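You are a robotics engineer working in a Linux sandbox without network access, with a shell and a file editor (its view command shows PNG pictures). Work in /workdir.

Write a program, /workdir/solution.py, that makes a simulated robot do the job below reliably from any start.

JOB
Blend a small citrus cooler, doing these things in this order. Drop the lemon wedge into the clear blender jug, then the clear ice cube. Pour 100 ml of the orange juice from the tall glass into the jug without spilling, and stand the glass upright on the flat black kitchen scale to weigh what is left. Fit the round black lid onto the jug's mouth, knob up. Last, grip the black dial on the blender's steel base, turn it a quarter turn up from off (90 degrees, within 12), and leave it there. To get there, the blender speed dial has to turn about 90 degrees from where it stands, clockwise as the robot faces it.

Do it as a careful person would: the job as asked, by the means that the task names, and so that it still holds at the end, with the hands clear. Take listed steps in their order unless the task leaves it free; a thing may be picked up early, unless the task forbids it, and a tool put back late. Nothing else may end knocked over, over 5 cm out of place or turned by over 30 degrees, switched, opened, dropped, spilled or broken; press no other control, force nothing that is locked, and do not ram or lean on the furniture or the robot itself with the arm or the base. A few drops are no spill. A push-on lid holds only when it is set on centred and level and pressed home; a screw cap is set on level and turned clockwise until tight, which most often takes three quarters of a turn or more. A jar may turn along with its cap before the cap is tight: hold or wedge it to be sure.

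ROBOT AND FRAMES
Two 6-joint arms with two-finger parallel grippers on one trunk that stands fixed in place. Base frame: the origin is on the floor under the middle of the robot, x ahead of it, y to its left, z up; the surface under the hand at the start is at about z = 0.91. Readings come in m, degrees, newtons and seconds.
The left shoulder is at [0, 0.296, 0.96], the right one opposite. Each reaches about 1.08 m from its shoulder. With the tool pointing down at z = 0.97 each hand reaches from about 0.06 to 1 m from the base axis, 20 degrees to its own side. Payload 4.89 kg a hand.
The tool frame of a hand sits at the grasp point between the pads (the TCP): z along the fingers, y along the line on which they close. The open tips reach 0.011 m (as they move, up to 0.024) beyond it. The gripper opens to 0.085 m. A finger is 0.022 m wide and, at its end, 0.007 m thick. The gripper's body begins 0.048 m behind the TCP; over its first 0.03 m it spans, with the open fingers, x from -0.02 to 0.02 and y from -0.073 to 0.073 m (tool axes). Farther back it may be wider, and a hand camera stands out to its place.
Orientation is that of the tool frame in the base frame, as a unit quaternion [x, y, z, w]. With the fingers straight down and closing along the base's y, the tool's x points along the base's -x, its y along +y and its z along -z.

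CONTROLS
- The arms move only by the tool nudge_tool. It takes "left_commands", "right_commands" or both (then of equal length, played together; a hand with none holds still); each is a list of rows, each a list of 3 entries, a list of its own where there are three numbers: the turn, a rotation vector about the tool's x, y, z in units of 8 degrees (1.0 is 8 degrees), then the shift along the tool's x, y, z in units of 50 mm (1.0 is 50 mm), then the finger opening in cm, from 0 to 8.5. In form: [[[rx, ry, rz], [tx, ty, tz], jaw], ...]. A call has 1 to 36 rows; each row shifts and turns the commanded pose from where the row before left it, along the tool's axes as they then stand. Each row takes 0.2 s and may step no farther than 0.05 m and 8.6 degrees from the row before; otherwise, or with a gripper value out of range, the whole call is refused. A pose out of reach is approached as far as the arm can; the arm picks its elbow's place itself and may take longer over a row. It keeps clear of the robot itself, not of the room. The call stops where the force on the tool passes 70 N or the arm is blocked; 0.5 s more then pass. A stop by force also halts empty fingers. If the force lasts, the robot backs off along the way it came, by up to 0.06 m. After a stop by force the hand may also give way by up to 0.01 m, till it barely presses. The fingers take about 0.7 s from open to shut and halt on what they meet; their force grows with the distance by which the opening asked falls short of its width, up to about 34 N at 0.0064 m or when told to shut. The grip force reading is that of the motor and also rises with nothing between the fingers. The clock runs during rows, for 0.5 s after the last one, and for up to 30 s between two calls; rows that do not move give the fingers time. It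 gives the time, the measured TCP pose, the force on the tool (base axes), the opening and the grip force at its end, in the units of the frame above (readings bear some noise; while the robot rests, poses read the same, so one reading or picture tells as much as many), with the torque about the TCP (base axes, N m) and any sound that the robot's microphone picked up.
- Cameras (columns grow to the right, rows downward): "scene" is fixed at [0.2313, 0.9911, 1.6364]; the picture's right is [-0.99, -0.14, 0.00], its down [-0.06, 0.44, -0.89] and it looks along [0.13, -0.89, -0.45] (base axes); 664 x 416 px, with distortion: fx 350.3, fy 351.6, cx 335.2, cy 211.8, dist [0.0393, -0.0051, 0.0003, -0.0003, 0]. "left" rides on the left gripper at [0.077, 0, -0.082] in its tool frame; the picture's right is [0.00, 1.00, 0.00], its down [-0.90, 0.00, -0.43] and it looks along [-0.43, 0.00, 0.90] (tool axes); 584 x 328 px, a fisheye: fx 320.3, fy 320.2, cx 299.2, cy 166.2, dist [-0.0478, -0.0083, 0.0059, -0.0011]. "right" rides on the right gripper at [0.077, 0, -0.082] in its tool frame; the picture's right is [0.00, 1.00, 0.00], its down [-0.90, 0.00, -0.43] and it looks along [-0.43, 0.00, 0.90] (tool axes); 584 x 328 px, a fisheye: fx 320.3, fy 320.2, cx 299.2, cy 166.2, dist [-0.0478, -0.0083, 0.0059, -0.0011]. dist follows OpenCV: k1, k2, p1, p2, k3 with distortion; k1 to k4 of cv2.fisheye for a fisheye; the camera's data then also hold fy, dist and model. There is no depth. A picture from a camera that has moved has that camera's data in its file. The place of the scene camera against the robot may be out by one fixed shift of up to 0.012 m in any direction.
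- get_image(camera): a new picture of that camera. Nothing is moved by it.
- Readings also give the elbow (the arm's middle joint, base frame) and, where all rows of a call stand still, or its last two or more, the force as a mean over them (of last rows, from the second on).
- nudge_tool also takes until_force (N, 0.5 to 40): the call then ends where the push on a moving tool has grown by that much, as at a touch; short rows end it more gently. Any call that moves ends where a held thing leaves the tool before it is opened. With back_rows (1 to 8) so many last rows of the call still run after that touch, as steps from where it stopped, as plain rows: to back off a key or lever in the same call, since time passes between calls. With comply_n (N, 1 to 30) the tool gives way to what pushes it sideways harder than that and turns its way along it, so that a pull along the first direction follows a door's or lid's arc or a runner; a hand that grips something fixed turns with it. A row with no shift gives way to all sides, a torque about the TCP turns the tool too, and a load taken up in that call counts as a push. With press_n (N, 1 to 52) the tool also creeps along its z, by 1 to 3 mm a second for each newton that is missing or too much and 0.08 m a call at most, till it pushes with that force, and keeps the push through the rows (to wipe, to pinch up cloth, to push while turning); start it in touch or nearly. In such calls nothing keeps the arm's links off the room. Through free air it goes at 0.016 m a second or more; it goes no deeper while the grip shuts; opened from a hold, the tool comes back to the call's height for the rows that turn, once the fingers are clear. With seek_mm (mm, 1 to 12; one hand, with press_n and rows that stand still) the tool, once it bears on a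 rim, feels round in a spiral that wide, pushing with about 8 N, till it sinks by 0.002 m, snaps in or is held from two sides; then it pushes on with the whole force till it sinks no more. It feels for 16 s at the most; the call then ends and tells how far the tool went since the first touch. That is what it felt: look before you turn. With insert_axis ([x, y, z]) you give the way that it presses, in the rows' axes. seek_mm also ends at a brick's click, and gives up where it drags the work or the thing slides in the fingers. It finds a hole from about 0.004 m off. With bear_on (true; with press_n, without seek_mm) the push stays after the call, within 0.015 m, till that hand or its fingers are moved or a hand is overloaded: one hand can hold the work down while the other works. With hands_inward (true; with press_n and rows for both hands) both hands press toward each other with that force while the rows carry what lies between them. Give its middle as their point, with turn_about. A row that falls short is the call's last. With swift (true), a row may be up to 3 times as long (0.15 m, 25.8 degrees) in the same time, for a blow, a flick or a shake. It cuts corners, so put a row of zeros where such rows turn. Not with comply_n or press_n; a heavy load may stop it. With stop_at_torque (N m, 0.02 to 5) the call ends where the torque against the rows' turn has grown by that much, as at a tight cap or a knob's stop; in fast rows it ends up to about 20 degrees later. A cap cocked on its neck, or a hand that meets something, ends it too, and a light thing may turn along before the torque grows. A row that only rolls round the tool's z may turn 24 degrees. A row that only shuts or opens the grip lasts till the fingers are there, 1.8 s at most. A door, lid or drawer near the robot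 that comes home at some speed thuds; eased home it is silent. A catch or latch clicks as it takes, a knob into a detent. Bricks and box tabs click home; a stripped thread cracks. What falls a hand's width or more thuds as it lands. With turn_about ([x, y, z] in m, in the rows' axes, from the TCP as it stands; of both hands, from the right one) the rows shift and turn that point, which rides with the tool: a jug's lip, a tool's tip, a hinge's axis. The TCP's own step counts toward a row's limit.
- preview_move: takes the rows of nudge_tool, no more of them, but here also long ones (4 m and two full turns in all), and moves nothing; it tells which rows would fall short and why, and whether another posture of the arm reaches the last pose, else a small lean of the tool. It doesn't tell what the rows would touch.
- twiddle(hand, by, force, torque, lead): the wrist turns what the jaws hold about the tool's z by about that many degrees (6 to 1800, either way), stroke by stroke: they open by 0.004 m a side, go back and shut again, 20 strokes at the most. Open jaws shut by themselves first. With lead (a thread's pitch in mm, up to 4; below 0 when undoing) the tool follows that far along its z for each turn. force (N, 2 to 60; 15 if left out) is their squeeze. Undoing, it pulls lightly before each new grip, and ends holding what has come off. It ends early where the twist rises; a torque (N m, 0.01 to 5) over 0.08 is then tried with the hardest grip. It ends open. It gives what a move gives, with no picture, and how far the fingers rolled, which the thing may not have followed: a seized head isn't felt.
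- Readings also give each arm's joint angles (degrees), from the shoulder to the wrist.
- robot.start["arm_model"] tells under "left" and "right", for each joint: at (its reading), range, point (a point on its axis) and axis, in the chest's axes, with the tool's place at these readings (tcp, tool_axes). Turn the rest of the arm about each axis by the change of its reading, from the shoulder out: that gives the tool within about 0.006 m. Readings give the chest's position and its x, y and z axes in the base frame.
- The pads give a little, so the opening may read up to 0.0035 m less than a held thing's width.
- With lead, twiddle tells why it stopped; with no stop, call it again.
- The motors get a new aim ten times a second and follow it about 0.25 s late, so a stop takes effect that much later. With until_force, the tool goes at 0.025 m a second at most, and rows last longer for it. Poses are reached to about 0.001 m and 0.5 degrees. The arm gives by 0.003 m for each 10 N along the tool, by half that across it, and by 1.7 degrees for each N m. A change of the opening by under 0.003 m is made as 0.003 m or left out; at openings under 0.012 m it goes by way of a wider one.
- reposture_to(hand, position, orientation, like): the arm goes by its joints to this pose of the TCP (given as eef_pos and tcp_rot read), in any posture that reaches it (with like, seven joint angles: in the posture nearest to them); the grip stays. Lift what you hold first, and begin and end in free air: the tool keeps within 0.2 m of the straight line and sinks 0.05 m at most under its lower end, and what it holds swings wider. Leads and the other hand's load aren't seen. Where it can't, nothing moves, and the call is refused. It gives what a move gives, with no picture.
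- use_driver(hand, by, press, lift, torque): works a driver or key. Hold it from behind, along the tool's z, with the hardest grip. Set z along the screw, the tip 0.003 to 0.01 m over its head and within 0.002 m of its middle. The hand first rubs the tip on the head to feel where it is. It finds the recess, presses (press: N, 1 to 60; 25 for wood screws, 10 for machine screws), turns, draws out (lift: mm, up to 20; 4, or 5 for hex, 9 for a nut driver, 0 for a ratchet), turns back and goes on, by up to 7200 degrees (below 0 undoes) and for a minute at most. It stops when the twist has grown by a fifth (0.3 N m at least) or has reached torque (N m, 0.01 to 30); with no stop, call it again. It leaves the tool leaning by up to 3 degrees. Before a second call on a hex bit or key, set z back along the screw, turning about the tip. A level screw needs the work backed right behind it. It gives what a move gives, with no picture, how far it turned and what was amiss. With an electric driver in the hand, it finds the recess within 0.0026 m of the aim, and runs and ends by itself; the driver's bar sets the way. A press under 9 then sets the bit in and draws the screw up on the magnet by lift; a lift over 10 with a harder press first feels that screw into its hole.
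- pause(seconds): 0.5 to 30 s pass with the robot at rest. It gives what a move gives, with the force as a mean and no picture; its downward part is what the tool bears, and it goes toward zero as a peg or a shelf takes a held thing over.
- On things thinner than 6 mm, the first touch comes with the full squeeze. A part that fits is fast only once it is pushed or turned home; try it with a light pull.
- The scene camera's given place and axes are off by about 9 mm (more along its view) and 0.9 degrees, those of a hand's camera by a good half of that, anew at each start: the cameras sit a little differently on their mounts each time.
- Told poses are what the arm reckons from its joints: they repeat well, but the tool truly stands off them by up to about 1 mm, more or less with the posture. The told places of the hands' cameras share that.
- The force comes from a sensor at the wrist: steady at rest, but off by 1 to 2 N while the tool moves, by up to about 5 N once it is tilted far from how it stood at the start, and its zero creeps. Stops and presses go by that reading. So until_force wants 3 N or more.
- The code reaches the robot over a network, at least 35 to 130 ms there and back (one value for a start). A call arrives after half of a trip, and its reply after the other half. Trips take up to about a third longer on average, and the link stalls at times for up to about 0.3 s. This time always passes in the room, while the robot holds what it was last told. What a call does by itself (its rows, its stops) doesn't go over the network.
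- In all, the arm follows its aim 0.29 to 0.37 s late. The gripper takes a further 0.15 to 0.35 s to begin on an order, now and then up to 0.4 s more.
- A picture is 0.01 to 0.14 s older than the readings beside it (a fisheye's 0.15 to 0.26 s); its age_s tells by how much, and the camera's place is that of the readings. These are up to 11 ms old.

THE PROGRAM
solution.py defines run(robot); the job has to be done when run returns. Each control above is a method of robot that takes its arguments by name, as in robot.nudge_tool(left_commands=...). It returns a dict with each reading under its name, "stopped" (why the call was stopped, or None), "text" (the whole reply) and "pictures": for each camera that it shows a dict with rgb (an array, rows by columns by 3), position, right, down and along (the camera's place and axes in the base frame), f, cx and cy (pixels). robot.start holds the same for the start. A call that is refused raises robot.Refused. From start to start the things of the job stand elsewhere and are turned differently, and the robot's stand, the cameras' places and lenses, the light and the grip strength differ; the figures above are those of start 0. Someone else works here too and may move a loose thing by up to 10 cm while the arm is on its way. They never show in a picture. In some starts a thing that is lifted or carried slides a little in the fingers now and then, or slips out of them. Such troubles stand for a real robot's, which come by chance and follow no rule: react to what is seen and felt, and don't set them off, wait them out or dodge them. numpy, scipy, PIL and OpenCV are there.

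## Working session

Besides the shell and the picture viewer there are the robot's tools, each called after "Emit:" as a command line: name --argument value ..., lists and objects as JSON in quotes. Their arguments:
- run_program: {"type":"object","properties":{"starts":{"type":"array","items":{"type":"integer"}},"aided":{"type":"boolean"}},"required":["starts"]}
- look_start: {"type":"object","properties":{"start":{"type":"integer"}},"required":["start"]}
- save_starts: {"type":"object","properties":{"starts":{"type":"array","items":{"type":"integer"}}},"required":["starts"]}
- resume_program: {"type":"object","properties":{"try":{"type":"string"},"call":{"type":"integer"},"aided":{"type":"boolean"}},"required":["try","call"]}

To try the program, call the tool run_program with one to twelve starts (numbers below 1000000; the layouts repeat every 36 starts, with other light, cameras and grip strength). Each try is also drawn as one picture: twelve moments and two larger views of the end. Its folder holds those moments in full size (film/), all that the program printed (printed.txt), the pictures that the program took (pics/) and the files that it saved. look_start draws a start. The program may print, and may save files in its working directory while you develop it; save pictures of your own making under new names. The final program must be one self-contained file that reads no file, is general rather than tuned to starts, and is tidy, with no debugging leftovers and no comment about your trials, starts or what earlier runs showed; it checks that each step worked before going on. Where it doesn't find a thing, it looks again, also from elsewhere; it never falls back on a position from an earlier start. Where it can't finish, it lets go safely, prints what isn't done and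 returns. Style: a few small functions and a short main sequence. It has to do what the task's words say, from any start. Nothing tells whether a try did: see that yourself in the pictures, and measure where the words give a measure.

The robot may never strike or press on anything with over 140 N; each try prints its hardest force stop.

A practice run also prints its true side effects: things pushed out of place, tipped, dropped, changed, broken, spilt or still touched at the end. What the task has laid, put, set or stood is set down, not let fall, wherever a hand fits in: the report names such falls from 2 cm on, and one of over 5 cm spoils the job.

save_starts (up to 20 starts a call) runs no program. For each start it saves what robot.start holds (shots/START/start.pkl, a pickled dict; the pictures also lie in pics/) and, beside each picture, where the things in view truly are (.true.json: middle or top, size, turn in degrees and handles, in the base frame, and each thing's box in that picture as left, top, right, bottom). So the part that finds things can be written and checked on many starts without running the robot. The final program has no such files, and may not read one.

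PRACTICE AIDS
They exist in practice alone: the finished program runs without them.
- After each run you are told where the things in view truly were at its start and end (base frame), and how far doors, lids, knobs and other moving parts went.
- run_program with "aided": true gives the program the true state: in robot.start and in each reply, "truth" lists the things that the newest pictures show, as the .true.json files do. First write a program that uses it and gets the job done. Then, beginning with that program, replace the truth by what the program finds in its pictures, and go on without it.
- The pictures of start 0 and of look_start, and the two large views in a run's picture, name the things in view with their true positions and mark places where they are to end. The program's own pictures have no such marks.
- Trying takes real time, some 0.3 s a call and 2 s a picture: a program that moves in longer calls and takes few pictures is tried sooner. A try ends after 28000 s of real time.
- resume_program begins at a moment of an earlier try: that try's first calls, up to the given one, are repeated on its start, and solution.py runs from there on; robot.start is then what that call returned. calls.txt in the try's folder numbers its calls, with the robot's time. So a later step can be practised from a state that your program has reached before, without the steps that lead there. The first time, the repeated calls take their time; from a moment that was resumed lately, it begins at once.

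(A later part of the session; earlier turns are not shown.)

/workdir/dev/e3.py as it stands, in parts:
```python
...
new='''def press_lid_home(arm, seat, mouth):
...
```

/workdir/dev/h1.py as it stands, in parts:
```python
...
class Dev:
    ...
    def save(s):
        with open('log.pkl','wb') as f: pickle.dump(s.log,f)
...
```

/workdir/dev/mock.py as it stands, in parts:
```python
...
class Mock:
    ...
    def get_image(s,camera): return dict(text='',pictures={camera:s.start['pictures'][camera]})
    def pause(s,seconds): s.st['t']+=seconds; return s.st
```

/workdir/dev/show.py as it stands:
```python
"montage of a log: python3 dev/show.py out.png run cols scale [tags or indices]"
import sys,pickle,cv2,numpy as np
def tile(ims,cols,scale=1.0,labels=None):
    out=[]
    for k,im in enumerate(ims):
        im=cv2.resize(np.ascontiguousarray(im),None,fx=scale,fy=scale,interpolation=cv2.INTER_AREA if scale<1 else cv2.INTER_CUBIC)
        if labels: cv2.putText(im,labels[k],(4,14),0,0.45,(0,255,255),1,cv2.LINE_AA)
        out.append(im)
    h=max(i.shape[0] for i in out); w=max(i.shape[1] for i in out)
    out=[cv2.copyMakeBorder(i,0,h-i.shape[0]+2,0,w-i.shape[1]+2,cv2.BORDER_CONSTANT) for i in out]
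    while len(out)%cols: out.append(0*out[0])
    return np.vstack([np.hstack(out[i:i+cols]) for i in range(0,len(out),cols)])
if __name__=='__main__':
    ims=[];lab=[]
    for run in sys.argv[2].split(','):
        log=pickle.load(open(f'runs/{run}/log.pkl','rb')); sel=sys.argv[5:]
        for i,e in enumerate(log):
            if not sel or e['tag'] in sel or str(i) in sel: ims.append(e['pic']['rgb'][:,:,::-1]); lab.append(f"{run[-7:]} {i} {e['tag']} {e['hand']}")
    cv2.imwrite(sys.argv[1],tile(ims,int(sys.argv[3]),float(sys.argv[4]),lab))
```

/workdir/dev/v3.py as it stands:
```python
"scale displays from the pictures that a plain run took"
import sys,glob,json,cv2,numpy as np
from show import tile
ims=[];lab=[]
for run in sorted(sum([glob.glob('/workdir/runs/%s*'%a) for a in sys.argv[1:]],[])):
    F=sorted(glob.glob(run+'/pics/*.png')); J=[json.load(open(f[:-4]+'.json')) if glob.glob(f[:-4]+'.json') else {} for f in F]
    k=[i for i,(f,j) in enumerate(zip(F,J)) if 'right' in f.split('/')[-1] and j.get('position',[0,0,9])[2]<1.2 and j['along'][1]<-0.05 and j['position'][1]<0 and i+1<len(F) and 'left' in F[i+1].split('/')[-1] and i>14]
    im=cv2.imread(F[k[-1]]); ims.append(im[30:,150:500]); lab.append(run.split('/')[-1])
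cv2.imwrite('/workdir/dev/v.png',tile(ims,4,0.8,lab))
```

View /workdir/dev/v.png

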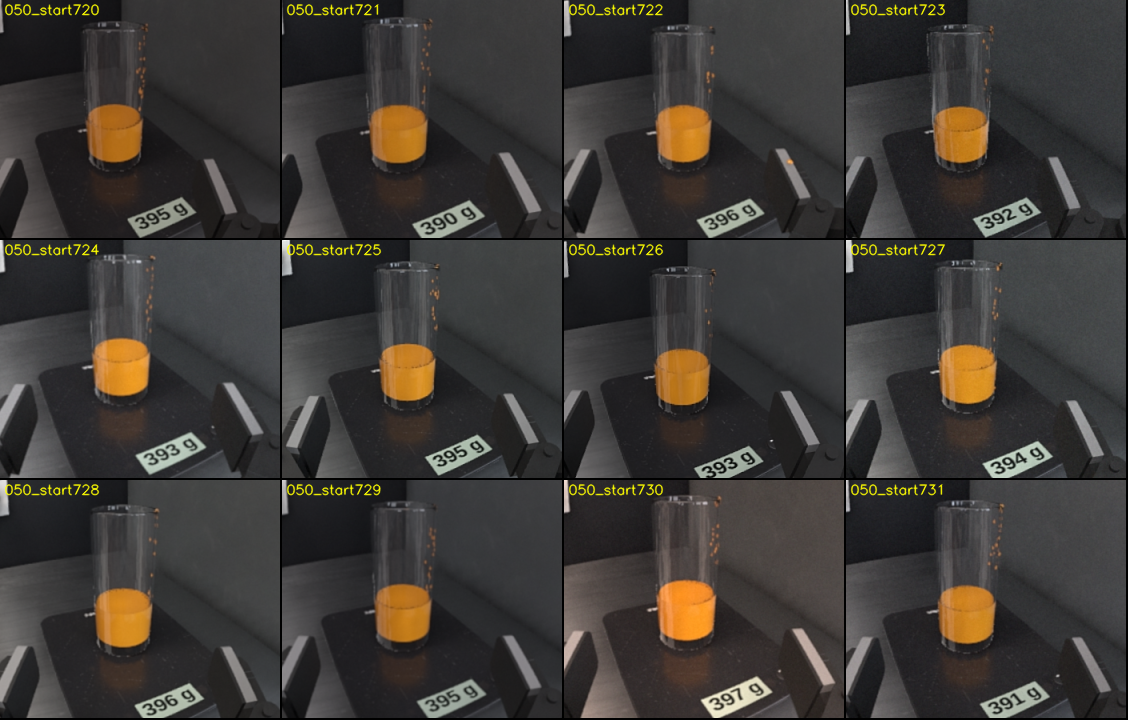

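Emit:
run_program --starts '[732,733,734,735,744,749,750,751,752,753,754,755]'

```text
start 732: the program ran to its end; ended at 262 s after 254 calls; force stops 0; side effects: none; picture: runs/051_start732/film.png
truly, at the start (base frame, m): lemon wedge middle [0.346, -0.103, 0.918]; blender jug middle [0.55, 0.045, 1.163], turned -90.0 degrees; ice cube middle [0.384, 0.057, 0.922], turned -139.0 degrees; tall glass middle [0.472, -0.11, 0.985], turned 115.0 degrees; kitchen scale pan top [0.546, -0.25, 0.928], turned -90.0 degrees; blender lid middle [0.433, 0.381, 0.929], turned -63.0 degrees; blender speed dial middle [0.457, 0.07, 0.995], turned to 0.0 degrees (shut 0.0, open 120.0); kitchen scale tare button middle [0.442, -0.305, 0.929], slid to -0.0 (shut 0.0, open 0.002); kitchen scale middle [0.528, -0.25, 0.919], turned -90.0 degrees; blender drive middle [0.55, 0.07, 1.056], turned to 0.0 degrees (shut 0.0, open 180.0); blender middle [0.55, 0.07, 0.985], turned -90.0 degrees
truly, at the end (base frame, m): lemon wedge middle [0.532, 0.094, 1.102]; blender jug middle [0.55, 0.045, 1.163], turned -90.0 degrees; tall glass middle [0.549, -0.252, 1.003], turned 89.0 degrees; kitchen scale pan top [0.546, -0.25, 0.928], turned -90.0 degrees; blender lid middle [0.549, 0.071, 1.272], turned -65.0 degrees; blender speed dial middle [0.457, 0.07, 0.995], turned to 88.1 degrees (shut 0.0, open 120.0); kitchen scale tare button middle [0.442, -0.305, 0.929], slid to -0.0 (shut 0.0, open 0.002); kitchen scale middle [0.528, -0.25, 0.919], turned -90.0 degrees; blender middle [0.55, 0.07, 0.985], turned -90.0 degrees; kettle lid middle [0.669, 0.485, 1.125], turned to -0.0 degrees (shut 0.0, open 82.0)
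truly, parts that move: blender speed dial turns from 0 (shut) to 120 (open) degrees: 0 at the start, 0 to 88.1 on the way, 88.1 at the end; kitchen scale tare button slides from 0 (shut) to 2 (open) mm: -0 at the start, -0 to -0 on the way, -0 at the end; blender drive turns from 0 (shut) to 180 (open) degrees: 0 at the start, 0 to 0 on the way, 0 at the end; kettle lid turns from 0 (shut) to 82 (open) degrees: -0 at the start, -0 to -0 on the way, -0 at the end; bottle cooler door turns from 0 (shut) to 112 (open) degrees: 0 at the start, 0 to 0 on the way, 0 at the end; kettle switch turns from 0 (shut) to 14 (open) degrees: 0 at the start, 0 to 0 on the way, 0 at the end; top sink unit drawer slides from 0 (shut) to 475 (open) mm: 0 at the start, 0 to 0 on the way, 0 at the end
About 100 ml have left the glass.
Trouble: the lid has been moved.
The job is done.

start 733: the program ran to its end; ended at 264 s after 222 calls; force stops 0; side effects: none; picture: runs/051_start733/film.png
truly, at the start (base frame, m): lemon wedge middle [0.604, -0.015, 0.918]; blender jug middle [0.55, 0.095, 1.163], turned -90.0 degrees; ice cube middle [0.551, 0.315, 0.922], turned -149.0 degrees; tall glass middle [0.49, -0.05, 0.985], turned -90.0 degrees; kitchen scale pan top [0.546, -0.2, 0.928], turned -90.0 degrees; blender lid middle [0.373, 0.356, 0.929], turned -7.0 degrees; blender speed dial middle [0.457, 0.12, 0.995], turned to 0.0 degrees (shut 0.0, open 120.0)
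truly, at the end (base frame, m): lemon wedge middle [0.577, 0.105, 1.095]; blender jug middle [0.55, 0.095, 1.163], turned -90.0 degrees; ice cube middle [0.571, 0.147, 1.099], turned 137.0 degrees; tall glass middle [0.548, -0.2, 1.003], turned -116.0 degrees; kitchen scale pan top [0.546, -0.2, 0.928], turned -90.0 degrees; blender lid middle [0.551, 0.121, 1.272], turned -4.0 degrees; blender speed dial middle [0.457, 0.12, 0.995], turned to 90.3 degrees (shut 0.0, open 120.0); kitchen scale tare button middle [0.442, -0.255, 0.929], slid to -0.0 (shut 0.0, open 0.002); kitchen scale middle [0.528, -0.2, 0.919], turned -90.0 degrees; kettle lid middle [0.669, 0.535, 1.125], turned to -0.0 degrees (shut 0.0, open 82.0)
truly, parts that move: blender speed dial turns from 0 (shut) to 120 (open) degrees: 0 at the start, 0 to 90.3 on the way, 90.3 at the end; blender drive turns from 0 (shut) to 180 (open) degrees: 0 at the start, 0 to 0 on the way, 0 at the end; kettle lid turns from 0 (shut) to 82 (open) degrees: -0 at the start, -0 to -0 on the way, -0 at the end; kitchen scale tare button slides from 0 (shut) to 2 (open) mm: -0 at the start, -0 to -0 on the way, -0 at the end; kettle switch turns from 0 (shut) to 14 (open) degrees: 0 at the start, 0 to 0 on the way, 0 at the end; top sink unit drawer slides from 0 (shut) to 475 (open) mm: 0 at the start, 0 to 0 on the way, 0 at the end; second sink unit drawer slides from 0 (shut) to 475 (open) mm: 0 at the start, 0 to 0 on the way, 0 at the end
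About 103 ml have left the glass.
The job is done.

start 734: the program ran to its end; ended at 256 s after 228 calls; force stops 0; side effects: none; picture: runs/051_start734/film.png
truly, at the start (base frame, m): lemon wedge middle [0.459, -0.147, 0.918]; blender jug middle [0.65, 0.045, 1.163], turned -90.0 degrees; ice cube middle [0.527, 0.144, 0.922], turned 166.0 degrees; tall glass middle [0.582, -0.116, 0.985], turned -84.0 degrees; kitchen scale pan top [0.646, -0.25, 0.928], turned -90.0 degrees; blender lid middle [0.515, 0.368, 0.929], turned 164.0 degrees; blender speed dial middle [0.557, 0.07, 0.995], turned to 0.0 degrees (shut 0.0, open 120.0)
truly, at the end (base frame, m): lemon wedge middle [0.645, 0.1, 1.101]; blender jug middle [0.65, 0.045, 1.163], turned -90.0 degrees; tall glass middle [0.651, -0.252, 1.003], turned -108.0 degrees; kitchen scale pan top [0.646, -0.25, 0.928], turned -90.0 degrees; blender lid middle [0.651, 0.071, 1.272], turned 164.0 degrees; blender speed dial middle [0.557, 0.07, 0.995], turned to 88.3 degrees (shut 0.0, open 120.0); kitchen scale tare button middle [0.542, -0.305, 0.929], slid to -0.0 (shut 0.0, open 0.002)
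truly, parts that move: blender speed dial turns from 0 (shut) to 120 (open) degrees: 0 at the start, 0 to 88.3 on the way, 88.3 at the end; kitchen scale tare button slides from 0 (shut) to 2 (open) mm: -0 at the start, -0 to -0 on the way, -0 at the end; bottle cooler door turns from 0 (shut) to 112 (open) degrees: 0 at the start, 0 to 0 on the way, 0 at the end; kettle switch turns from 0 (shut) to 14 (open) degrees: 0 at the start, 0 to 0 on the way, 0 at the end; top sink unit drawer slides from 0 (shut) to 475 (open) mm: 0 at the start, 0 to 0 on the way, 0 at the end; kettle lid turns from 0 (shut) to 82 (open) degrees: -0 at the start, -0 to -0 on the way, -0 at the end; second sink unit drawer slides from 0 (shut) to 475 (open) mm: 0 at the start, 0 to 0 on the way, 0 at the end
About 99 ml have left the glass.
The job is done.

start 735: the program ran to its end; ended at 247 s after 222 calls; force stops 0; side effects: none; picture: runs/051_start735/film.png
truly, at the start (base frame, m): lemon wedge middle [0.398, 0.066, 0.918]; blender jug middle [0.6, 0.045, 1.163], turned -90.0 degrees; ice cube middle [0.469, -0.021, 0.922], turned 38.0 degrees; tall glass middle [0.456, -0.104, 0.985], turned -140.0 degrees; kitchen scale pan top [0.596, -0.25, 0.928], turned -90.0 degrees; blender lid middle [0.546, 0.251, 0.929], turned 87.0 degrees; blender speed dial middle [0.507, 0.07, 0.995], turned to 0.0 degrees (shut 0.0, open 120.0)
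truly, at the end (base frame, m): lemon wedge middle [0.623, 0.088, 1.101]; blender jug middle [0.6, 0.045, 1.163], turned -90.0 degrees; ice cube middle [0.569, 0.056, 1.098], turned 109.0 degrees; tall glass middle [0.596, -0.25, 1.003], turned -160.0 degrees; kitchen scale pan top [0.596, -0.25, 0.928], turned -90.0 degrees; blender lid middle [0.599, 0.07, 1.272], turned 83.0 degrees; blender speed dial middle [0.507, 0.07, 0.995], turned to 92.9 degrees (shut 0.0, open 120.0); kitchen scale tare button middle [0.492, -0.305, 0.929], slid to -0.0 (shut 0.0, open 0.002); kitchen scale middle [0.578, -0.25, 0.919], turned -90.0 degrees
truly, parts that move: blender speed dial turns from 0 (shut) to 120 (open) degrees: 0 at the start, 0 to 92.9 on the way, 92.9 at the end; kitchen scale tare button slides from 0 (shut) to 2 (open) mm: -0 at the start, -0 to -0 on the way, -0 at the end; kettle switch turns from 0 (shut) to 14 (open) degrees: 0 at the start, 0 to 0 on the way, 0 at the end; kettle lid turns from 0 (shut) to 82 (open) degrees: -0 at the start, -0 to -0 on the way, -0 at the end; top sink unit drawer slides from 0 (shut) to 475 (open) mm: 0 at the start, 0 to 0 on the way, 0 at the end; second sink unit drawer slides from 0 (shut) to 475 (open) mm: 0 at the start, 0 to 0 on the way, 0 at the end
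About 95 ml have left the glass.
The job is done.

start 744: the program ran to its end; ended at 258 s after 220 calls; force stops 0; side effects: none; picture: runs/051_start744/film.png
truly, at the start (base frame, m): lemon wedge middle [0.385, -0.251, 0.918]; blender jug middle [0.55, -0.005, 1.163], turned -90.0 degrees; ice cube middle [0.35, 0.258, 0.922], turned 46.0 degrees; tall glass middle [0.49, -0.15, 0.985], turned -90.0 degrees; kitchen scale pan top [0.546, -0.3, 0.928], turned -90.0 degrees; blender lid middle [0.47, 0.244, 0.929], turned 95.0 degrees; blender speed dial middle [0.457, 0.02, 0.995], turned to 0.0 degrees (shut 0.0, open 120.0); kitchen scale middle [0.528, -0.3, 0.919], turned -90.0 degrees; kitchen scale tare button middle [0.442, -0.355, 0.929], slid to -0.0 (shut 0.0, open 0.002); blender drive middle [0.55, 0.02, 1.056], turned to 0.0 degrees (shut 0.0, open 180.0); blender middle [0.55, 0.02, 0.985], turned -90.0 degrees; blender cord middle [0.78, -0.08, 0.949]; blender plug middle [0.917, -0.15, 1.08], turned -90.0 degrees
truly, at the end (base frame, m): lemon wedge middle [0.521, 0.013, 1.094]; blender jug middle [0.55, -0.005, 1.163], turned -90.0 degrees; ice cube middle [0.573, 0.044, 1.099], turned -46.0 degrees; tall glass middle [0.545, -0.299, 1.003], turned -111.0 degrees; kitchen scale pan top [0.546, -0.3, 0.928], turned -90.0 degrees; blender lid middle [0.549, 0.02, 1.272], turned 95.0 degrees; blender speed dial middle [0.457, 0.02, 0.995], turned to 91.2 degrees (shut 0.0, open 120.0); kitchen scale tare button middle [0.442, -0.355, 0.929], slid to -0.0 (shut 0.0, open 0.002); blender middle [0.55, 0.02, 0.985], turned -90.0 degrees; kitchen scale middle [0.528, -0.3, 0.919], turned -90.0 degrees; kettle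 lid middle [0.669, 0.435, 1.125], turned to -0.0 degrees (shut 0.0, open 82.0); enamel mug middle [0.4, 0.535, 0.95], turned -90.0 degrees
truly, parts that move: blender speed dial turns from 0 (shut) to 120 (open) degrees: 0 at the start, 0 to 91.2 on the way, 91.2 at the end; kitchen scale tare button slides from 0 (shut) to 2 (open) mm: -0 at the start, -0 to -0 on the way, -0 at the end; blender drive turns from 0 (shut) to 180 (open) degrees: 0 at the start, 0 to 0 on the way, 0 at the end; kettle lid turns from 0 (shut) to 82 (open) degrees: -0 at the start, -0 to -0 on the way, -0 at the end; kettle switch turns from 0 (shut) to 14 (open) degrees: 0 at the start, 0 to 0 on the way, 0 at the end; top sink unit drawer slides from 0 (shut) to 475 (open) mm: 0 at the start, 0 to 0 on the way, 0 at the end; second sink unit drawer slides from 0 (shut) to 475 (open) mm: 0 at the start, 0 to 0 on the way, 0 at the end
About 96 ml have left the glass.
The job is done.

start 749: the program ran to its end; ended at 255 s after 224 calls; force stops 0; side effects: none; picture: runs/051_start749/film.png
truly, at the start (base frame, m): lemon wedge middle [0.407, -0.177, 0.918]; blender jug middle [0.6, 0.045, 1.163], turned -90.0 degrees; ice cube middle [0.476, 0.055, 0.922], turned 115.0 degrees; tall glass middle [0.54, -0.1, 0.985], turned -90.0 degrees; kitchen scale pan top [0.596, -0.25, 0.928], turned -90.0 degrees; blender lid middle [0.45, 0.357, 0.929], turned 179.0 degrees; blender speed dial middle [0.507, 0.07, 0.995], turned to 0.0 degrees (shut 0.0, open 120.0)
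truly, at the end (base frame, m): lemon wedge middle [0.624, 0.054, 1.096]; blender jug middle [0.6, 0.045, 1.163], turned -90.0 degrees; ice cube middle [0.57, 0.062, 1.094], turned -167.0 degrees; tall glass middle [0.6, -0.251, 1.003], turned -116.0 degrees; kitchen scale pan top [0.596, -0.25, 0.928], turned -90.0 degrees; blender lid middle [0.601, 0.07, 1.272], turned 179.0 degrees; blender speed dial middle [0.507, 0.07, 0.995], turned to 88.0 degrees (shut 0.0, open 120.0); kitchen scale tare button middle [0.492, -0.305, 0.929], slid to -0.0 (shut 0.0, open 0.002); kitchen scale middle [0.578, -0.25, 0.919], turned -90.0 degrees
truly, parts that move: blender speed dial turns from 0 (shut) to 120 (open) degrees: 0 at the start, 0 to 88 on the way, 88 at the end; kitchen scale tare button slides from 0 (shut) to 2 (open) mm: -0 at the start, -0 to -0 on the way, -0 at the end; bottle cooler door turns from 0 (shut) to 112 (open) degrees: 0 at the start, 0 to 0 on the way, 0 at the end; kettle switch turns from 0 (shut) to 14 (open) degrees: 0 at the start, 0 to 0 on the way, 0 at the end; top sink unit drawer slides from 0 (shut) to 475 (open) mm: 0 at the start, 0 to 0 on the way, 0 at the end; kettle lid turns from 0 (shut) to 82 (open) degrees: -0 at the start, -0 to -0 on the way, -0 at the end; second sink unit drawer slides from 0 (shut) to 475 (open) mm: 0 at the start, 0 to 0 on the way, 0 at the end
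About 106 ml have left the glass.
The job is done.

start 750: the program ran to its end; ended at 244 s after 224 calls; force stops 0; side effects: none; picture: runs/051_start750/film.png
truly, at the start (base frame, m): lemon wedge middle [0.402, -0.203, 0.918]; blender jug middle [0.6, 0.045, 1.163], turned -90.0 degrees; ice cube middle [0.381, -0.085, 0.922], turned 149.0 degrees; tall glass middle [0.466, 0.0, 0.985], turned -178.0 degrees; kitchen scale pan top [0.596, -0.25, 0.928], turned -90.0 degrees; blender lid middle [0.509, 0.262, 0.929], turned -18.0 degrees; blender speed dial middle [0.507, 0.07, 0.995], turned to 0.0 degrees (shut 0.0, open 120.0)
truly, at the end (base frame, m): lemon wedge middle [0.601, 0.092, 1.098]; blender jug middle [0.6, 0.045, 1.163], turned -90.0 degrees; ice cube middle [0.576, 0.051, 1.099], turned -19.0 degrees; tall glass middle [0.599, -0.25, 1.003], turned 152.0 degrees; kitchen scale pan top [0.596, -0.25, 0.928], turned -90.0 degrees; blender lid middle [0.6, 0.071, 1.272], turned -18.0 degrees; blender speed dial middle [0.507, 0.07, 0.995], turned to 93.3 degrees (shut 0.0, open 120.0); kitchen scale tare button middle [0.492, -0.305, 0.929], slid to -0.0 (shut 0.0, open 0.002); kitchen scale middle [0.578, -0.25, 0.919], turned -90.0 degrees
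truly, parts that move: blender speed dial turns from 0 (shut) to 120 (open) degrees: 0 at the start, 0 to 93.3 on the way, 93.3 at the end; kitchen scale tare button slides from 0 (shut) to 2 (open) mm: -0 at the start, -0 to -0 on the way, -0 at the end; bottle cooler door turns from 0 (shut) to 112 (open) degrees: 0 at the start, 0 to 0 on the way, 0 at the end; kettle switch turns from 0 (shut) to 14 (open) degrees: 0 at the start, 0 to 0 on the way, 0 at the end; top sink unit drawer slides from 0 (shut) to 475 (open) mm: 0 at the start, 0 to 0 on the way, 0 at the end; kettle lid turns from 0 (shut) to 82 (open) degrees: -0 at the start, -0 to -0 on the way, -0 at the end; second sink unit drawer slides from 0 (shut) to 475 (open) mm: 0 at the start, 0 to 0 on the way, 0 at the end
About 105 ml have left the glass.
The job is done.

start 751: the program ran to its end; ended at 253 s after 220 calls; force stops 0; side effects: none; picture: runs/051_start751/film.png
truly, at the start (base frame, m): lemon wedge middle [0.419, -0.288, 0.918]; blender jug middle [0.65, 0.045, 1.163], turned -90.0 degrees; ice cube middle [0.423, -0.057, 0.922], turned -40.0 degrees; tall glass middle [0.499, -0.065, 0.985], turned -33.0 degrees; kitchen scale pan top [0.646, -0.25, 0.928], turned -90.0 degrees; blender lid middle [0.551, 0.386, 0.929], turned 6.0 degrees; blender speed dial middle [0.557, 0.07, 0.995], turned to 0.0 degrees (shut 0.0, open 120.0)
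truly, at the end (base frame, m): lemon wedge middle [0.672, 0.088, 1.102]; blender jug middle [0.65, 0.045, 1.163], turned -90.0 degrees; ice cube middle [0.618, 0.061, 1.098], turned -164.0 degrees; tall glass middle [0.644, -0.25, 1.003], turned -57.0 degrees; kitchen scale pan top [0.646, -0.25, 0.928], turned -90.0 degrees; blender lid middle [0.649, 0.071, 1.272], turned 5.0 degrees; blender speed dial middle [0.557, 0.07, 0.995], turned to 87.9 degrees (shut 0.0, open 120.0); kitchen scale tare button middle [0.542, -0.305, 0.929], slid to -0.0 (shut 0.0, open 0.002)
truly, parts that move: blender speed dial turns from 0 (shut) to 120 (open) degrees: 0 at the start, 0 to 87.9 on the way, 87.9 at the end; kitchen scale tare button slides from 0 (shut) to 2 (open) mm: -0 at the start, -0 to -0 on the way, -0 at the end; bottle cooler door turns from 0 (shut) to 112 (open) degrees: 0 at the start, 0 to 0 on the way, 0 at the end; kettle switch turns from 0 (shut) to 14 (open) degrees: 0 at the start, 0 to 0 on the way, 0 at the end; kettle lid turns from 0 (shut) to 82 (open) degrees: -0 at the start, -0 to -0 on the way, -0 at the end; top sink unit drawer slides from 0 (shut) to 475 (open) mm: 0 at the start, 0 to 0 on the way, 0 at the end; second sink unit drawer slides from 0 (shut) to 475 (open) mm: 0 at the start, 0 to 0 on the way, 0 at the end
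About 95 ml have left the glass.
The job is done.

start 752: the program ran to its end; ended at 260 s after 222 calls; force stops 0; side effects: none; picture: runs/051_start752/film.png
truly, at the start (base frame, m): lemon wedge middle [0.419, 0.017, 0.918]; blender jug middle [0.6, 0.045, 1.163], turned -90.0 degrees; ice cube middle [0.459, 0.341, 0.922], turned -9.0 degrees; tall glass middle [0.584, -0.113, 0.985], turned -14.0 degrees; kitchen scale pan top [0.596, -0.25, 0.928], turned -90.0 degrees; blender lid middle [0.577, 0.255, 0.929], turned -90.0 degrees; blender speed dial middle [0.507, 0.07, 0.995], turned to 0.0 degrees (shut 0.0, open 120.0); kitchen scale tare button middle [0.492, -0.305, 0.929], slid to -0.0 (shut 0.0, open 0.002); kitchen scale middle [0.578, -0.25, 0.919], turned -90.0 degrees
truly, at the end (base frame, m): lemon wedge middle [0.63, 0.065, 1.096]; blender jug middle [0.6, 0.045, 1.163], turned -90.0 degrees; ice cube middle [0.567, 0.066, 1.098], turned 16.0 degrees; tall glass middle [0.596, -0.251, 1.003], turned -42.0 degrees; kitchen scale pan top [0.596, -0.25, 0.928], turned -90.0 degrees; blender lid middle [0.598, 0.071, 1.272], turned -92.0 degrees; blender speed dial middle [0.507, 0.07, 0.995], turned to 89.4 degrees (shut 0.0, open 120.0); kitchen scale tare button middle [0.492, -0.305, 0.929], slid to -0.0 (shut 0.0, open 0.002); kitchen scale middle [0.578, -0.25, 0.919], turned -90.0 degrees
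truly, parts that move: blender speed dial turns from 0 (shut) to 120 (open) degrees: 0 at the start, 0 to 89.4 on the way, 89.4 at the end; kitchen scale tare button slides from 0 (shut) to 2 (open) mm: -0 at the start, -0 to -0 on the way, -0 at the end; kettle switch turns from 0 (shut) to 14 (open) degrees: 0 at the start, 0 to 0 on the way, 0 at the end; top sink unit drawer slides from 0 (shut) to 475 (open) mm: 0 at the start, 0 to 0 on the way, 0 at the end; kettle lid turns from 0 (shut) to 82 (open) degrees: -0 at the start, -0 to -0 on the way, -0 at the end; second sink unit drawer slides from 0 (shut) to 475 (open) mm: 0 at the start, 0 to 0 on the way, 0 at the end
About 99 ml have left the glass.
The job is done.

start 753: the program ran to its end; ended at 243 s after 220 calls; force stops 0; side effects: none; picture: runs/051_start753/film.png
truly, at the start (base frame, m): lemon wedge middle [0.375, 0.044, 0.918]; blender jug middle [0.55, 0.045, 1.163], turned -90.0 degrees; ice cube middle [0.384, -0.069, 0.922], turned -133.0 degrees; tall glass middle [0.358, -0.149, 0.985], turned 103.0 degrees; kitchen scale pan top [0.546, -0.25, 0.928], turned -90.0 degrees; blender lid middle [0.393, 0.3, 0.929], turned -21.0 degrees; blender speed dial middle [0.457, 0.07, 0.995], turned to 0.0 degrees (shut 0.0, open 120.0); kitchen scale tare button middle [0.442, -0.305, 0.929], slid to -0.0 (shut 0.0, open 0.002); kitchen scale middle [0.528, -0.25, 0.919], turned -90.0 degrees; blender drive middle [0.55, 0.07, 1.056], turned to 0.0 degrees (shut 0.0, open 180.0); blender middle [0.55, 0.07, 0.985], turned -90.0 degrees
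truly, at the end (base frame, m): lemon wedge middle [0.57, 0.093, 1.102]; blender jug middle [0.55, 0.045, 1.163], turned -90.0 degrees; ice cube middle [0.52, 0.056, 1.098], turned -71.0 degrees; tall glass middle [0.547, -0.253, 1.003], turned 75.0 degrees; kitchen scale pan top [0.546, -0.25, 0.928], turned -90.0 degrees; blender lid middle [0.55, 0.071, 1.272], turned -22.0 degrees; blender speed dial middle [0.457, 0.071, 0.995], turned to 92.2 degrees (shut 0.0, open 120.0); kitchen scale tare button middle [0.442, -0.305, 0.929], slid to -0.0 (shut 0.0, open 0.002); kitchen scale middle [0.528, -0.25, 0.919], turned -90.0 degrees; blender middle [0.55, 0.07, 0.985], turned -90.0 degrees; kettle lid middle [0.669, 0.485, 1.125], turned to -0.0 degrees (shut 0.0, open 82.0)
truly, parts that move: blender speed dial turns from 0 (shut) to 120 (open) degrees: 0 at the start, 0 to 92.2 on the way, 92.2 at the end; kitchen scale tare button slides from 0 (shut) to 2 (open) mm: -0 at the start, -0 to -0 on the way, -0 at the end; blender drive turns from 0 (shut) to 180 (open) degrees: 0 at the start, 0 to 0 on the way, 0 at the end; kettle lid turns from 0 (shut) to 82 (open) degrees: -0 at the start, -0 to -0 on the way, -0 at the end; kettle switch turns from 0 (shut) to 14 (open) degrees: 0 at the start, 0 to 0 on the way, 0 at the end; bottle cooler door turns from 0 (shut) to 112 (open) degrees: 0 at the start, 0 to 0 on the way, 0 at the end; top sink unit drawer slides from 0 (shut) to 475 (open) mm: 0 at the start, 0 to 0 on the way, 0 at the end; second sink unit drawer slides from 0 (shut) to 475 (open) mm: 0 at the start, 0 to 0 on the way, 0 at the end
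About 96 ml have left the glass.
The job is done.

start 754: the program ran to its end; ended at 260 s after 218 calls; force stops 0; side effects: none; picture: runs/051_start754/film.png
truly, at the start (base frame, m): lemon wedge middle [0.347, 0.019, 0.918]; blender jug middle [0.55, 0.045, 1.163], turned -90.0 degrees; ice cube middle [0.42, 0.04, 0.922], turned 40.0 degrees; tall glass middle [0.523, -0.114, 0.985], turned 2.0 degrees; kitchen scale pan top [0.546, -0.25, 0.928], turned -90.0 degrees; blender lid middle [0.454, 0.325, 0.929], turned -29.0 degrees; blender speed dial middle [0.457, 0.07, 0.995], turned to 0.0 degrees (shut 0.0, open 120.0); kitchen scale tare button middle [0.442, -0.305, 0.929], slid to -0.0 (shut 0.0, open 0.002); kitchen scale middle [0.528, -0.25, 0.919], turned -90.0 degrees; blender drive middle [0.55, 0.07, 1.056], turned to 0.0 degrees (shut 0.0, open 180.0); blender middle [0.55, 0.07, 0.985], turned -90.0 degrees
truly, at the end (base frame, m): lemon wedge middle [0.577, 0.058, 1.1]; blender jug middle [0.55, 0.045, 1.163], turned -90.0 degrees; ice cube middle [0.571, 0.097, 1.099], turned 51.0 degrees; tall glass middle [0.55, -0.251, 1.003], turned -25.0 degrees; kitchen scale pan top [0.546, -0.25, 0.928], turned -90.0 degrees; blender lid middle [0.549, 0.07, 1.272], turned -29.0 degrees; blender speed dial middle [0.457, 0.07, 0.995], turned to 88.6 degrees (shut 0.0, open 120.0); kitchen scale tare button middle [0.442, -0.305, 0.929], slid to -0.0 (shut 0.0, open 0.002); kitchen scale middle [0.528, -0.25, 0.919], turned -90.0 degrees; blender middle [0.55, 0.07, 0.985], turned -90.0 degrees; kettle lid middle [0.669, 0.485, 1.125], turned to -0.0 degrees (shut 0.0, open 82.0)
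truly, parts that move: blender speed dial turns from 0 (shut) to 120 (open) degrees: 0 at the start, 0 to 88.6 on the way, 88.6 at the end; kitchen scale tare button slides from 0 (shut) to 2 (open) mm: -0 at the start, -0 to -0 on the way, -0 at the end; blender drive turns from 0 (shut) to 180 (open) degrees: 0 at the start, 0 to 0 on the way, 0 at the end; kettle lid turns from 0 (shut) to 82 (open) degrees: -0 at the start, -0 to -0 on the way, -0 at the end; kettle switch turns from 0 (shut) to 14 (open) degrees: 0 at the start, 0 to 0 on the way, 0 at the end; top sink unit drawer slides from 0 (shut) to 475 (open) mm: 0 at the start, 0 to 0 on the way, 0 at the end; second sink unit drawer slides from 0 (shut) to 475 (open) mm: 0 at the start, 0 to 0 on the way, 0 at the end
About 95 ml have left the glass.
The job is done.

start 755: the program ran to its end; ended at 255 s after 227 calls; force stops 0; side effects: none; picture: runs/051_start755/film.png
truly, at the start (base frame, m): lemon wedge middle [0.364, -0.021, 0.918]; blender jug middle [0.55, -0.005, 1.163], turned -90.0 degrees; ice cube middle [0.343, -0.08, 0.922], turned 110.0 degrees; tall glass middle [0.519, -0.16, 0.985], turned 80.0 degrees; kitchen scale pan top [0.546, -0.3, 0.928], turned -90.0 degrees; blender lid middle [0.397, 0.307, 0.929], turned -116.0 degrees; blender speed dial middle [0.457, 0.02, 0.995], turned to 0.0 degrees (shut 0.0, open 120.0); kitchen scale middle [0.528, -0.3, 0.919], turned -90.0 degrees; kitchen scale tare button middle [0.442, -0.355, 0.929], slid to -0.0 (shut 0.0, open 0.002); blender drive middle [0.55, 0.02, 1.056], turned to 0.0 degrees (shut 0.0, open 180.0); blender middle [0.55, 0.02, 0.985], turned -90.0 degrees; blender cord middle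 [0.78, -0.08, 0.949]; blender plug middle [0.917, -0.15, 1.08], turned -90.0 degrees
truly, at the end (base frame, m): lemon wedge middle [0.558, 0.05, 1.102]; blender jug middle [0.55, -0.005, 1.163], turned -90.0 degrees; tall glass middle [0.549, -0.299, 1.003], turned 55.0 degrees; kitchen scale pan top [0.546, -0.3, 0.928], turned -90.0 degrees; blender lid middle [0.55, 0.02, 1.272], turned -116.0 degrees; blender speed dial middle [0.457, 0.02, 0.995], turned to 89.4 degrees (shut 0.0, open 120.0); kitchen scale tare button middle [0.442, -0.355, 0.929], slid to -0.0 (shut 0.0, open 0.002); blender middle [0.55, 0.02, 0.985], turned -90.0 degrees; kitchen scale middle [0.528, -0.3, 0.919], turned -90.0 degrees; kettle lid middle [0.669, 0.435, 1.125], turned to -0.0 degrees (shut 0.0, open 82.0); enamel mug middle [0.4, 0.535, 0.95], turned -90.0 degrees
truly, parts that move: blender speed dial turns from 0 (shut) to 120 (open) degrees: 0 at the start, 0 to 89.4 on the way, 89.4 at the end; kitchen scale tare button slides from 0 (shut) to 2 (open) mm: -0 at the start, -0 to -0 on the way, -0 at the end; blender drive turns from 0 (shut) to 180 (open) degrees: 0 at the start, 0 to 0 on the way, 0 at the end; kettle lid turns from 0 (shut) to 82 (open) degrees: -0 at the start, -0 to -0 on the way, -0 at the end; kettle switch turns from 0 (shut) to 14 (open) degrees: 0 at the start, 0 to 0 on the way, 0 at the end; bottle cooler door turns from 0 (shut) to 112 (open) degrees: 0 at the start, 0 to 0 on the way, 0 at the end; top sink unit drawer slides from 0 (shut) to 475 (open) mm: 0 at the start, 0 to 0 on the way, 0 at the end; second sink unit drawer slides from 0 (shut) to 475 (open) mm: 0 at the start, 0 to 0 on the way, 0 at the end
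About 100 ml have left the glass.
The job is done.
```

```bash
cd /workdir/dev; python3 v3.py 051; cd ..; for r in 050_start723 050_start726 050_start729 051_start732 051_start734 051_start755; do echo $r $(grep -m1 reposture runs/$r/calls.txt); done
python3 - <<'EOF'
from PIL import Image, ImageDraw
rows=[("050_start721",["186_left","192_left","209_left","220_left"]),("050_start727",["181_left","188_left","201_left","215_left"])]
W,H=438,246
im=Image.new("RGB",(4*W,2*H))
for i,(r,ps) in enumerate(rows):
    for j,p in enumerate(ps):
        t=Image.open(f"/workdir/runs/{r}/pics/{p}.png").convert("RGB").resize((W,H))
        ImageDraw.Draw(t).text((4,4),r+" "+p,fill=(255,255,0))
        im.paste(t,(j*W,i*H))
im.save("/workdir/dev/lid_troubles.png")
EOF
```

```text
050_start723 87 91.0 s reposture_to
050_start726 83 96.8 s reposture_to
050_start729 83 91.3 s reposture_to
051_start732 87 94.0 s reposture_to
051_start734 87 96.7 s reposture_to
051_start755 90 99.5 s reposture_to
```

View /workdir/dev/v.png

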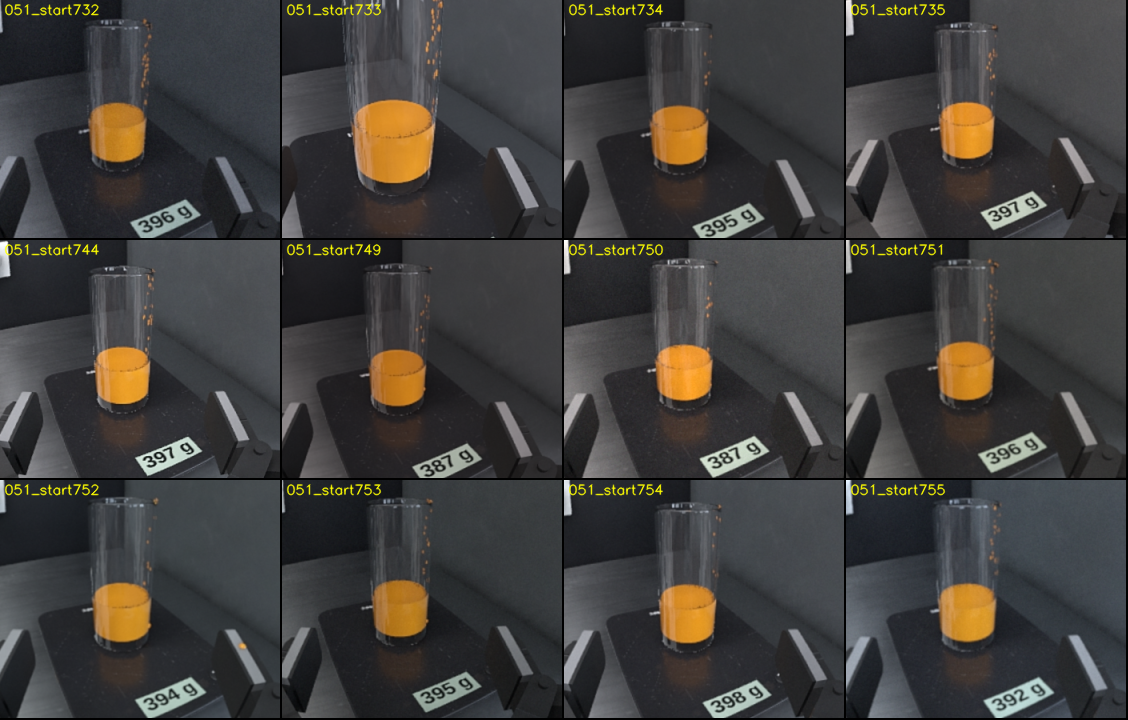

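View /workdir/dev/lid_troubles.png

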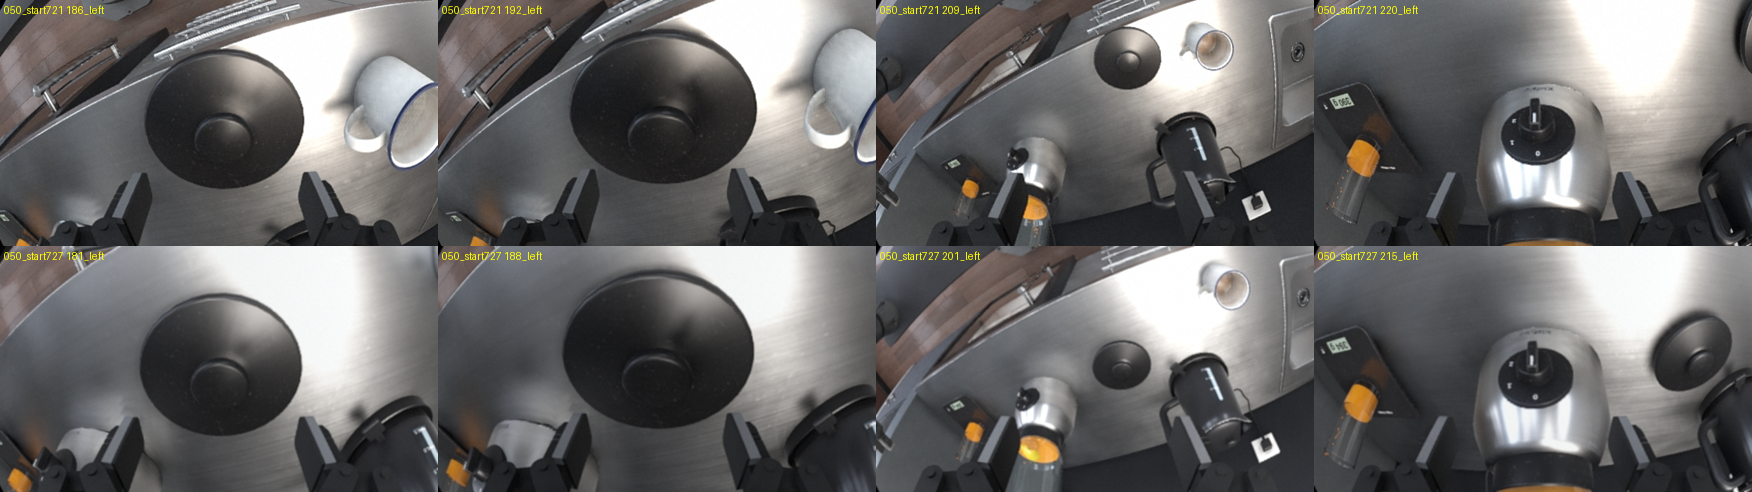

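```bash
cd /workdir; cat > solution.py <<'EOF'
def run(robot):
    robot.pause(seconds=0.5)
    for cam in ("scene", "left"):
        robot.get_image(camera=cam)
EOF
python3 - <<'EOF'
from PIL import Image, ImageDraw
import glob
ps=sorted(glob.glob("/workdir/runs/051_start733/pics/*.png"))[-10:]
im=Image.new("RGB",(3*584,4*328))
for k,p in enumerate(ps):
    t=Image.open(p).convert("RGB"); ImageDraw.Draw(t).text((4,4),p[-14:],fill=(255,255,0)); im.paste(t,(k%3*584,k//3*328))
im.save("/workdir/dev/s733.png")
EOF
```

```text
(no output)
```

Emit:
resume_program --try "050_start723" --call 86

```text
start 723: the program ran to its end; ended at 88 s after 3 calls; force stops 0; side effects: none; picture: runs/052_start723/film.png
truly, at the start (base frame, m): lemon wedge middle [0.503, -0.026, 0.918]; blender jug middle [0.65, -0.005, 1.163], turned -90.0 degrees; ice cube middle [0.504, 0.072, 0.922], turned -116.0 degrees; tall glass middle [0.59, -0.15, 0.985], turned -90.0 degrees; kitchen scale pan top [0.646, -0.3, 0.928], turned -90.0 degrees; blender lid middle [0.509, 0.247, 0.929], turned -138.0 degrees; blender speed dial middle [0.557, 0.02, 0.995], turned to 0.0 degrees (shut 0.0, open 120.0)
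truly, at the end (base frame, m): lemon wedge middle [0.648, 0.041, 1.098]; blender jug middle [0.65, -0.005, 1.163], turned -90.0 degrees; ice cube middle [0.673, -0.005, 1.098], turned 41.0 degrees; tall glass middle [0.59, -0.15, 0.985], turned -90.0 degrees; kitchen scale pan top [0.646, -0.3, 0.928], turned -90.0 degrees; blender lid middle [0.509, 0.247, 0.929], turned -138.0 degrees; blender speed dial middle [0.557, 0.02, 0.995], turned to 0.0 degrees (shut 0.0, open 120.0)
truly, parts that move: blender speed dial turns from 0 (shut) to 120 (open) degrees: 0 at the start, 0 to 0 on the way, 0 at the end; kettle switch turns from 0 (shut) to 14 (open) degrees: 0 at the start, 0 to 0 on the way, 0 at the end; top sink unit drawer slides from 0 (shut) to 475 (open) mm: 0 at the start, 0 to 0 on the way, 0 at the end
```

Emit:
resume_program --try "050_start726" --call 82

```text
start 726: the program ran to its end; ended at 94 s after 3 calls; force stops 0; side effects: none; picture: runs/053_start726/film.png
truly, at the start (base frame, m): lemon wedge middle [0.442, -0.07, 0.918]; blender jug middle [0.6, -0.005, 1.163], turned -90.0 degrees; ice cube middle [0.501, 0.289, 0.922], turned -150.0 degrees; tall glass middle [0.576, -0.156, 0.985], turned 152.0 degrees; kitchen scale pan top [0.596, -0.3, 0.928], turned -90.0 degrees; blender lid middle [0.48, 0.15, 0.929], turned -90.0 degrees; blender speed dial middle [0.507, 0.02, 0.995], turned to 0.0 degrees (shut 0.0, open 120.0)
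truly, at the end (base frame, m): lemon wedge middle [0.622, 0.041, 1.095]; blender jug middle [0.6, -0.005, 1.163], turned -90.0 degrees; ice cube middle [0.622, -0.006, 1.098], turned 131.0 degrees; tall glass middle [0.576, -0.156, 0.985], turned 152.0 degrees; kitchen scale pan top [0.596, -0.3, 0.928], turned -90.0 degrees; blender lid middle [0.48, 0.15, 0.929], turned -90.0 degrees; blender speed dial middle [0.507, 0.02, 0.995], turned to 0.0 degrees (shut 0.0, open 120.0)
truly, parts that move: blender speed dial turns from 0 (shut) to 120 (open) degrees: 0 at the start, 0 to 0 on the way, 0 at the end; kettle switch turns from 0 (shut) to 14 (open) degrees: 0 at the start, 0 to 0 on the way, 0 at the end; top sink unit drawer slides from 0 (shut) to 475 (open) mm: 0 at the start, 0 to 0 on the way, 0 at the end; kettle lid turns from 0 (shut) to 82 (open) degrees: -0 at the start, -0 to -0 on the way, -0 at the end; second sink unit drawer slides from 0 (shut) to 475 (open) mm: 0 at the start, 0 to 0 on the way, 0 at the end
```

Emit:
resume_program --try "050_start729" --call 82

```text
start 729: the program ran to its end; ended at 89 s after 3 calls; force stops 0; side effects: none; picture: runs/054_start729/film.png
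truly, at the start (base frame, m): lemon wedge middle [0.621, -0.138, 0.918]; blender jug middle [0.6, -0.005, 1.163], turned -90.0 degrees; ice cube middle [0.424, 0.207, 0.922], turned 68.0 degrees; tall glass middle [0.458, -0.053, 0.985], turned -139.0 degrees; kitchen scale pan top [0.596, -0.3, 0.928], turned -90.0 degrees; blender lid middle [0.471, 0.357, 0.929], turned -55.0 degrees; blender speed dial middle [0.507, 0.02, 0.995], turned to 0.0 degrees (shut 0.0, open 120.0)
truly, at the end (base frame, m): lemon wedge middle [0.572, 0.012, 1.1]; blender jug middle [0.6, -0.005, 1.163], turned -90.0 degrees; ice cube middle [0.623, -0.006, 1.098], turned -46.0 degrees; tall glass middle [0.458, -0.053, 0.985], turned -139.0 degrees; kitchen scale pan top [0.596, -0.3, 0.928], turned -90.0 degrees; blender lid middle [0.471, 0.357, 0.929], turned -55.0 degrees; blender speed dial middle [0.507, 0.02, 0.995], turned to 0.0 degrees (shut 0.0, open 120.0)
truly, parts that move: blender speed dial turns from 0 (shut) to 120 (open) degrees: 0 at the start, 0 to 0 on the way, 0 at the end; kitchen scale tare button slides from 0 (shut) to 2 (open) mm: -0 at the start, -0 to -0 on the way, -0 at the end; kettle switch turns from 0 (shut) to 14 (open) degrees: 0 at the start, 0 to 0 on the way, 0 at the end; top sink unit drawer slides from 0 (shut) to 475 (open) mm: 0 at the start, 0 to 0 on the way, 0 at the end; kettle lid turns from 0 (shut) to 82 (open) degrees: -0 at the start, -0 to -0 on the way, -0 at the end; second sink unit drawer slides from 0 (shut) to 475 (open) mm: 0 at the start, 0 to 0 on the way, 0 at the end
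```

Emit:
resume_program --try "051_start732" --call 86

```text
start 732: the program ran to its end; ended at 92 s after 3 calls; force stops 0; side effects: none; picture: runs/055_start732/film.png
truly, at the start (base frame, m): lemon wedge middle [0.346, -0.103, 0.918]; blender jug middle [0.55, 0.045, 1.163], turned -90.0 degrees; ice cube middle [0.384, 0.057, 0.922], turned -139.0 degrees; tall glass middle [0.472, -0.11, 0.985], turned 115.0 degrees; kitchen scale pan top [0.546, -0.25, 0.928], turned -90.0 degrees; blender lid middle [0.433, 0.381, 0.929], turned -63.0 degrees; blender speed dial middle [0.457, 0.07, 0.995], turned to 0.0 degrees (shut 0.0, open 120.0); kitchen scale tare button middle [0.442, -0.305, 0.929], slid to -0.0 (shut 0.0, open 0.002); kitchen scale middle [0.528, -0.25, 0.919], turned -90.0 degrees; blender drive middle [0.55, 0.07, 1.056], turned to 0.0 degrees (shut 0.0, open 180.0); blender middle [0.55, 0.07, 0.985], turned -90.0 degrees
truly, at the end (base frame, m): lemon wedge middle [0.533, 0.094, 1.102]; blender jug middle [0.55, 0.045, 1.163], turned -90.0 degrees; ice cube middle [0.564, 0.041, 1.099], turned -50.0 degrees; tall glass middle [0.472, -0.11, 0.985], turned 115.0 degrees; kitchen scale pan top [0.546, -0.25, 0.928], turned -90.0 degrees; blender lid middle [0.433, 0.381, 0.929], turned -63.0 degrees; blender speed dial middle [0.457, 0.07, 0.995], turned to 0.0 degrees (shut 0.0, open 120.0); kettle lid middle [0.669, 0.485, 1.125], turned to -0.0 degrees (shut 0.0, open 82.0); blender drive middle [0.55, 0.07, 1.056], turned to 0.0 degrees (shut 0.0, open 180.0)
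truly, parts that move: blender speed dial turns from 0 (shut) to 120 (open) degrees: 0 at the start, 0 to 0 on the way, 0 at the end; kitchen scale tare button slides from 0 (shut) to 2 (open) mm: -0 at the start, -0 to -0 on the way, -0 at the end; blender drive turns from 0 (shut) to 180 (open) degrees: 0 at the start, 0 to 0 on the way, 0 at the end; kettle lid turns from 0 (shut) to 82 (open) degrees: -0 at the start, -0 to -0 on the way, -0 at the end; bottle cooler door turns from 0 (shut) to 112 (open) degrees: 0 at the start, 0 to 0 on the way, 0 at the end; kettle switch turns from 0 (shut) to 14 (open) degrees: 0 at the start, 0 to 0 on the way, 0 at the end
```

Emit:
resume_program --try "051_start734" --call 86

```text
start 734: the program ran to its end; ended at 94 s after 3 calls; force stops 0; side effects: none; picture: runs/056_start734/film.png
truly, at the start (base frame, m): lemon wedge middle [0.459, -0.147, 0.918]; blender jug middle [0.65, 0.045, 1.163], turned -90.0 degrees; ice cube middle [0.527, 0.144, 0.922], turned 166.0 degrees; tall glass middle [0.582, -0.116, 0.985], turned -84.0 degrees; kitchen scale pan top [0.646, -0.25, 0.928], turned -90.0 degrees; blender lid middle [0.515, 0.368, 0.929], turned 164.0 degrees; blender speed dial middle [0.557, 0.07, 0.995], turned to 0.0 degrees (shut 0.0, open 120.0)
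truly, at the end (base frame, m): lemon wedge middle [0.645, 0.1, 1.101]; blender jug middle [0.65, 0.045, 1.163], turned -90.0 degrees; ice cube middle [0.659, 0.036, 1.099], turned -163.0 degrees; tall glass middle [0.582, -0.116, 0.985], turned -84.0 degrees; kitchen scale pan top [0.646, -0.25, 0.928], turned -90.0 degrees; blender lid middle [0.515, 0.368, 0.929], turned 164.0 degrees; blender speed dial middle [0.557, 0.07, 0.995], turned to 0.0 degrees (shut 0.0, open 120.0)
truly, parts that move: blender speed dial turns from 0 (shut) to 120 (open) degrees: 0 at the start, 0 to 0 on the way, 0 at the end; bottle cooler door turns from 0 (shut) to 112 (open) degrees: 0 at the start, 0 to 0 on the way, 0 at the end; kettle switch turns from 0 (shut) to 14 (open) degrees: 0 at the start, 0 to 0 on the way, 0 at the end; top sink unit drawer slides from 0 (shut) to 475 (open) mm: 0 at the start, 0 to 0 on the way, 0 at the end; kettle lid turns from 0 (shut) to 82 (open) degrees: -0 at the start, -0 to -0 on the way, -0 at the end; second sink unit drawer slides from 0 (shut) to 475 (open) mm: 0 at the start, 0 to 0 on the way, 0 at the end
```

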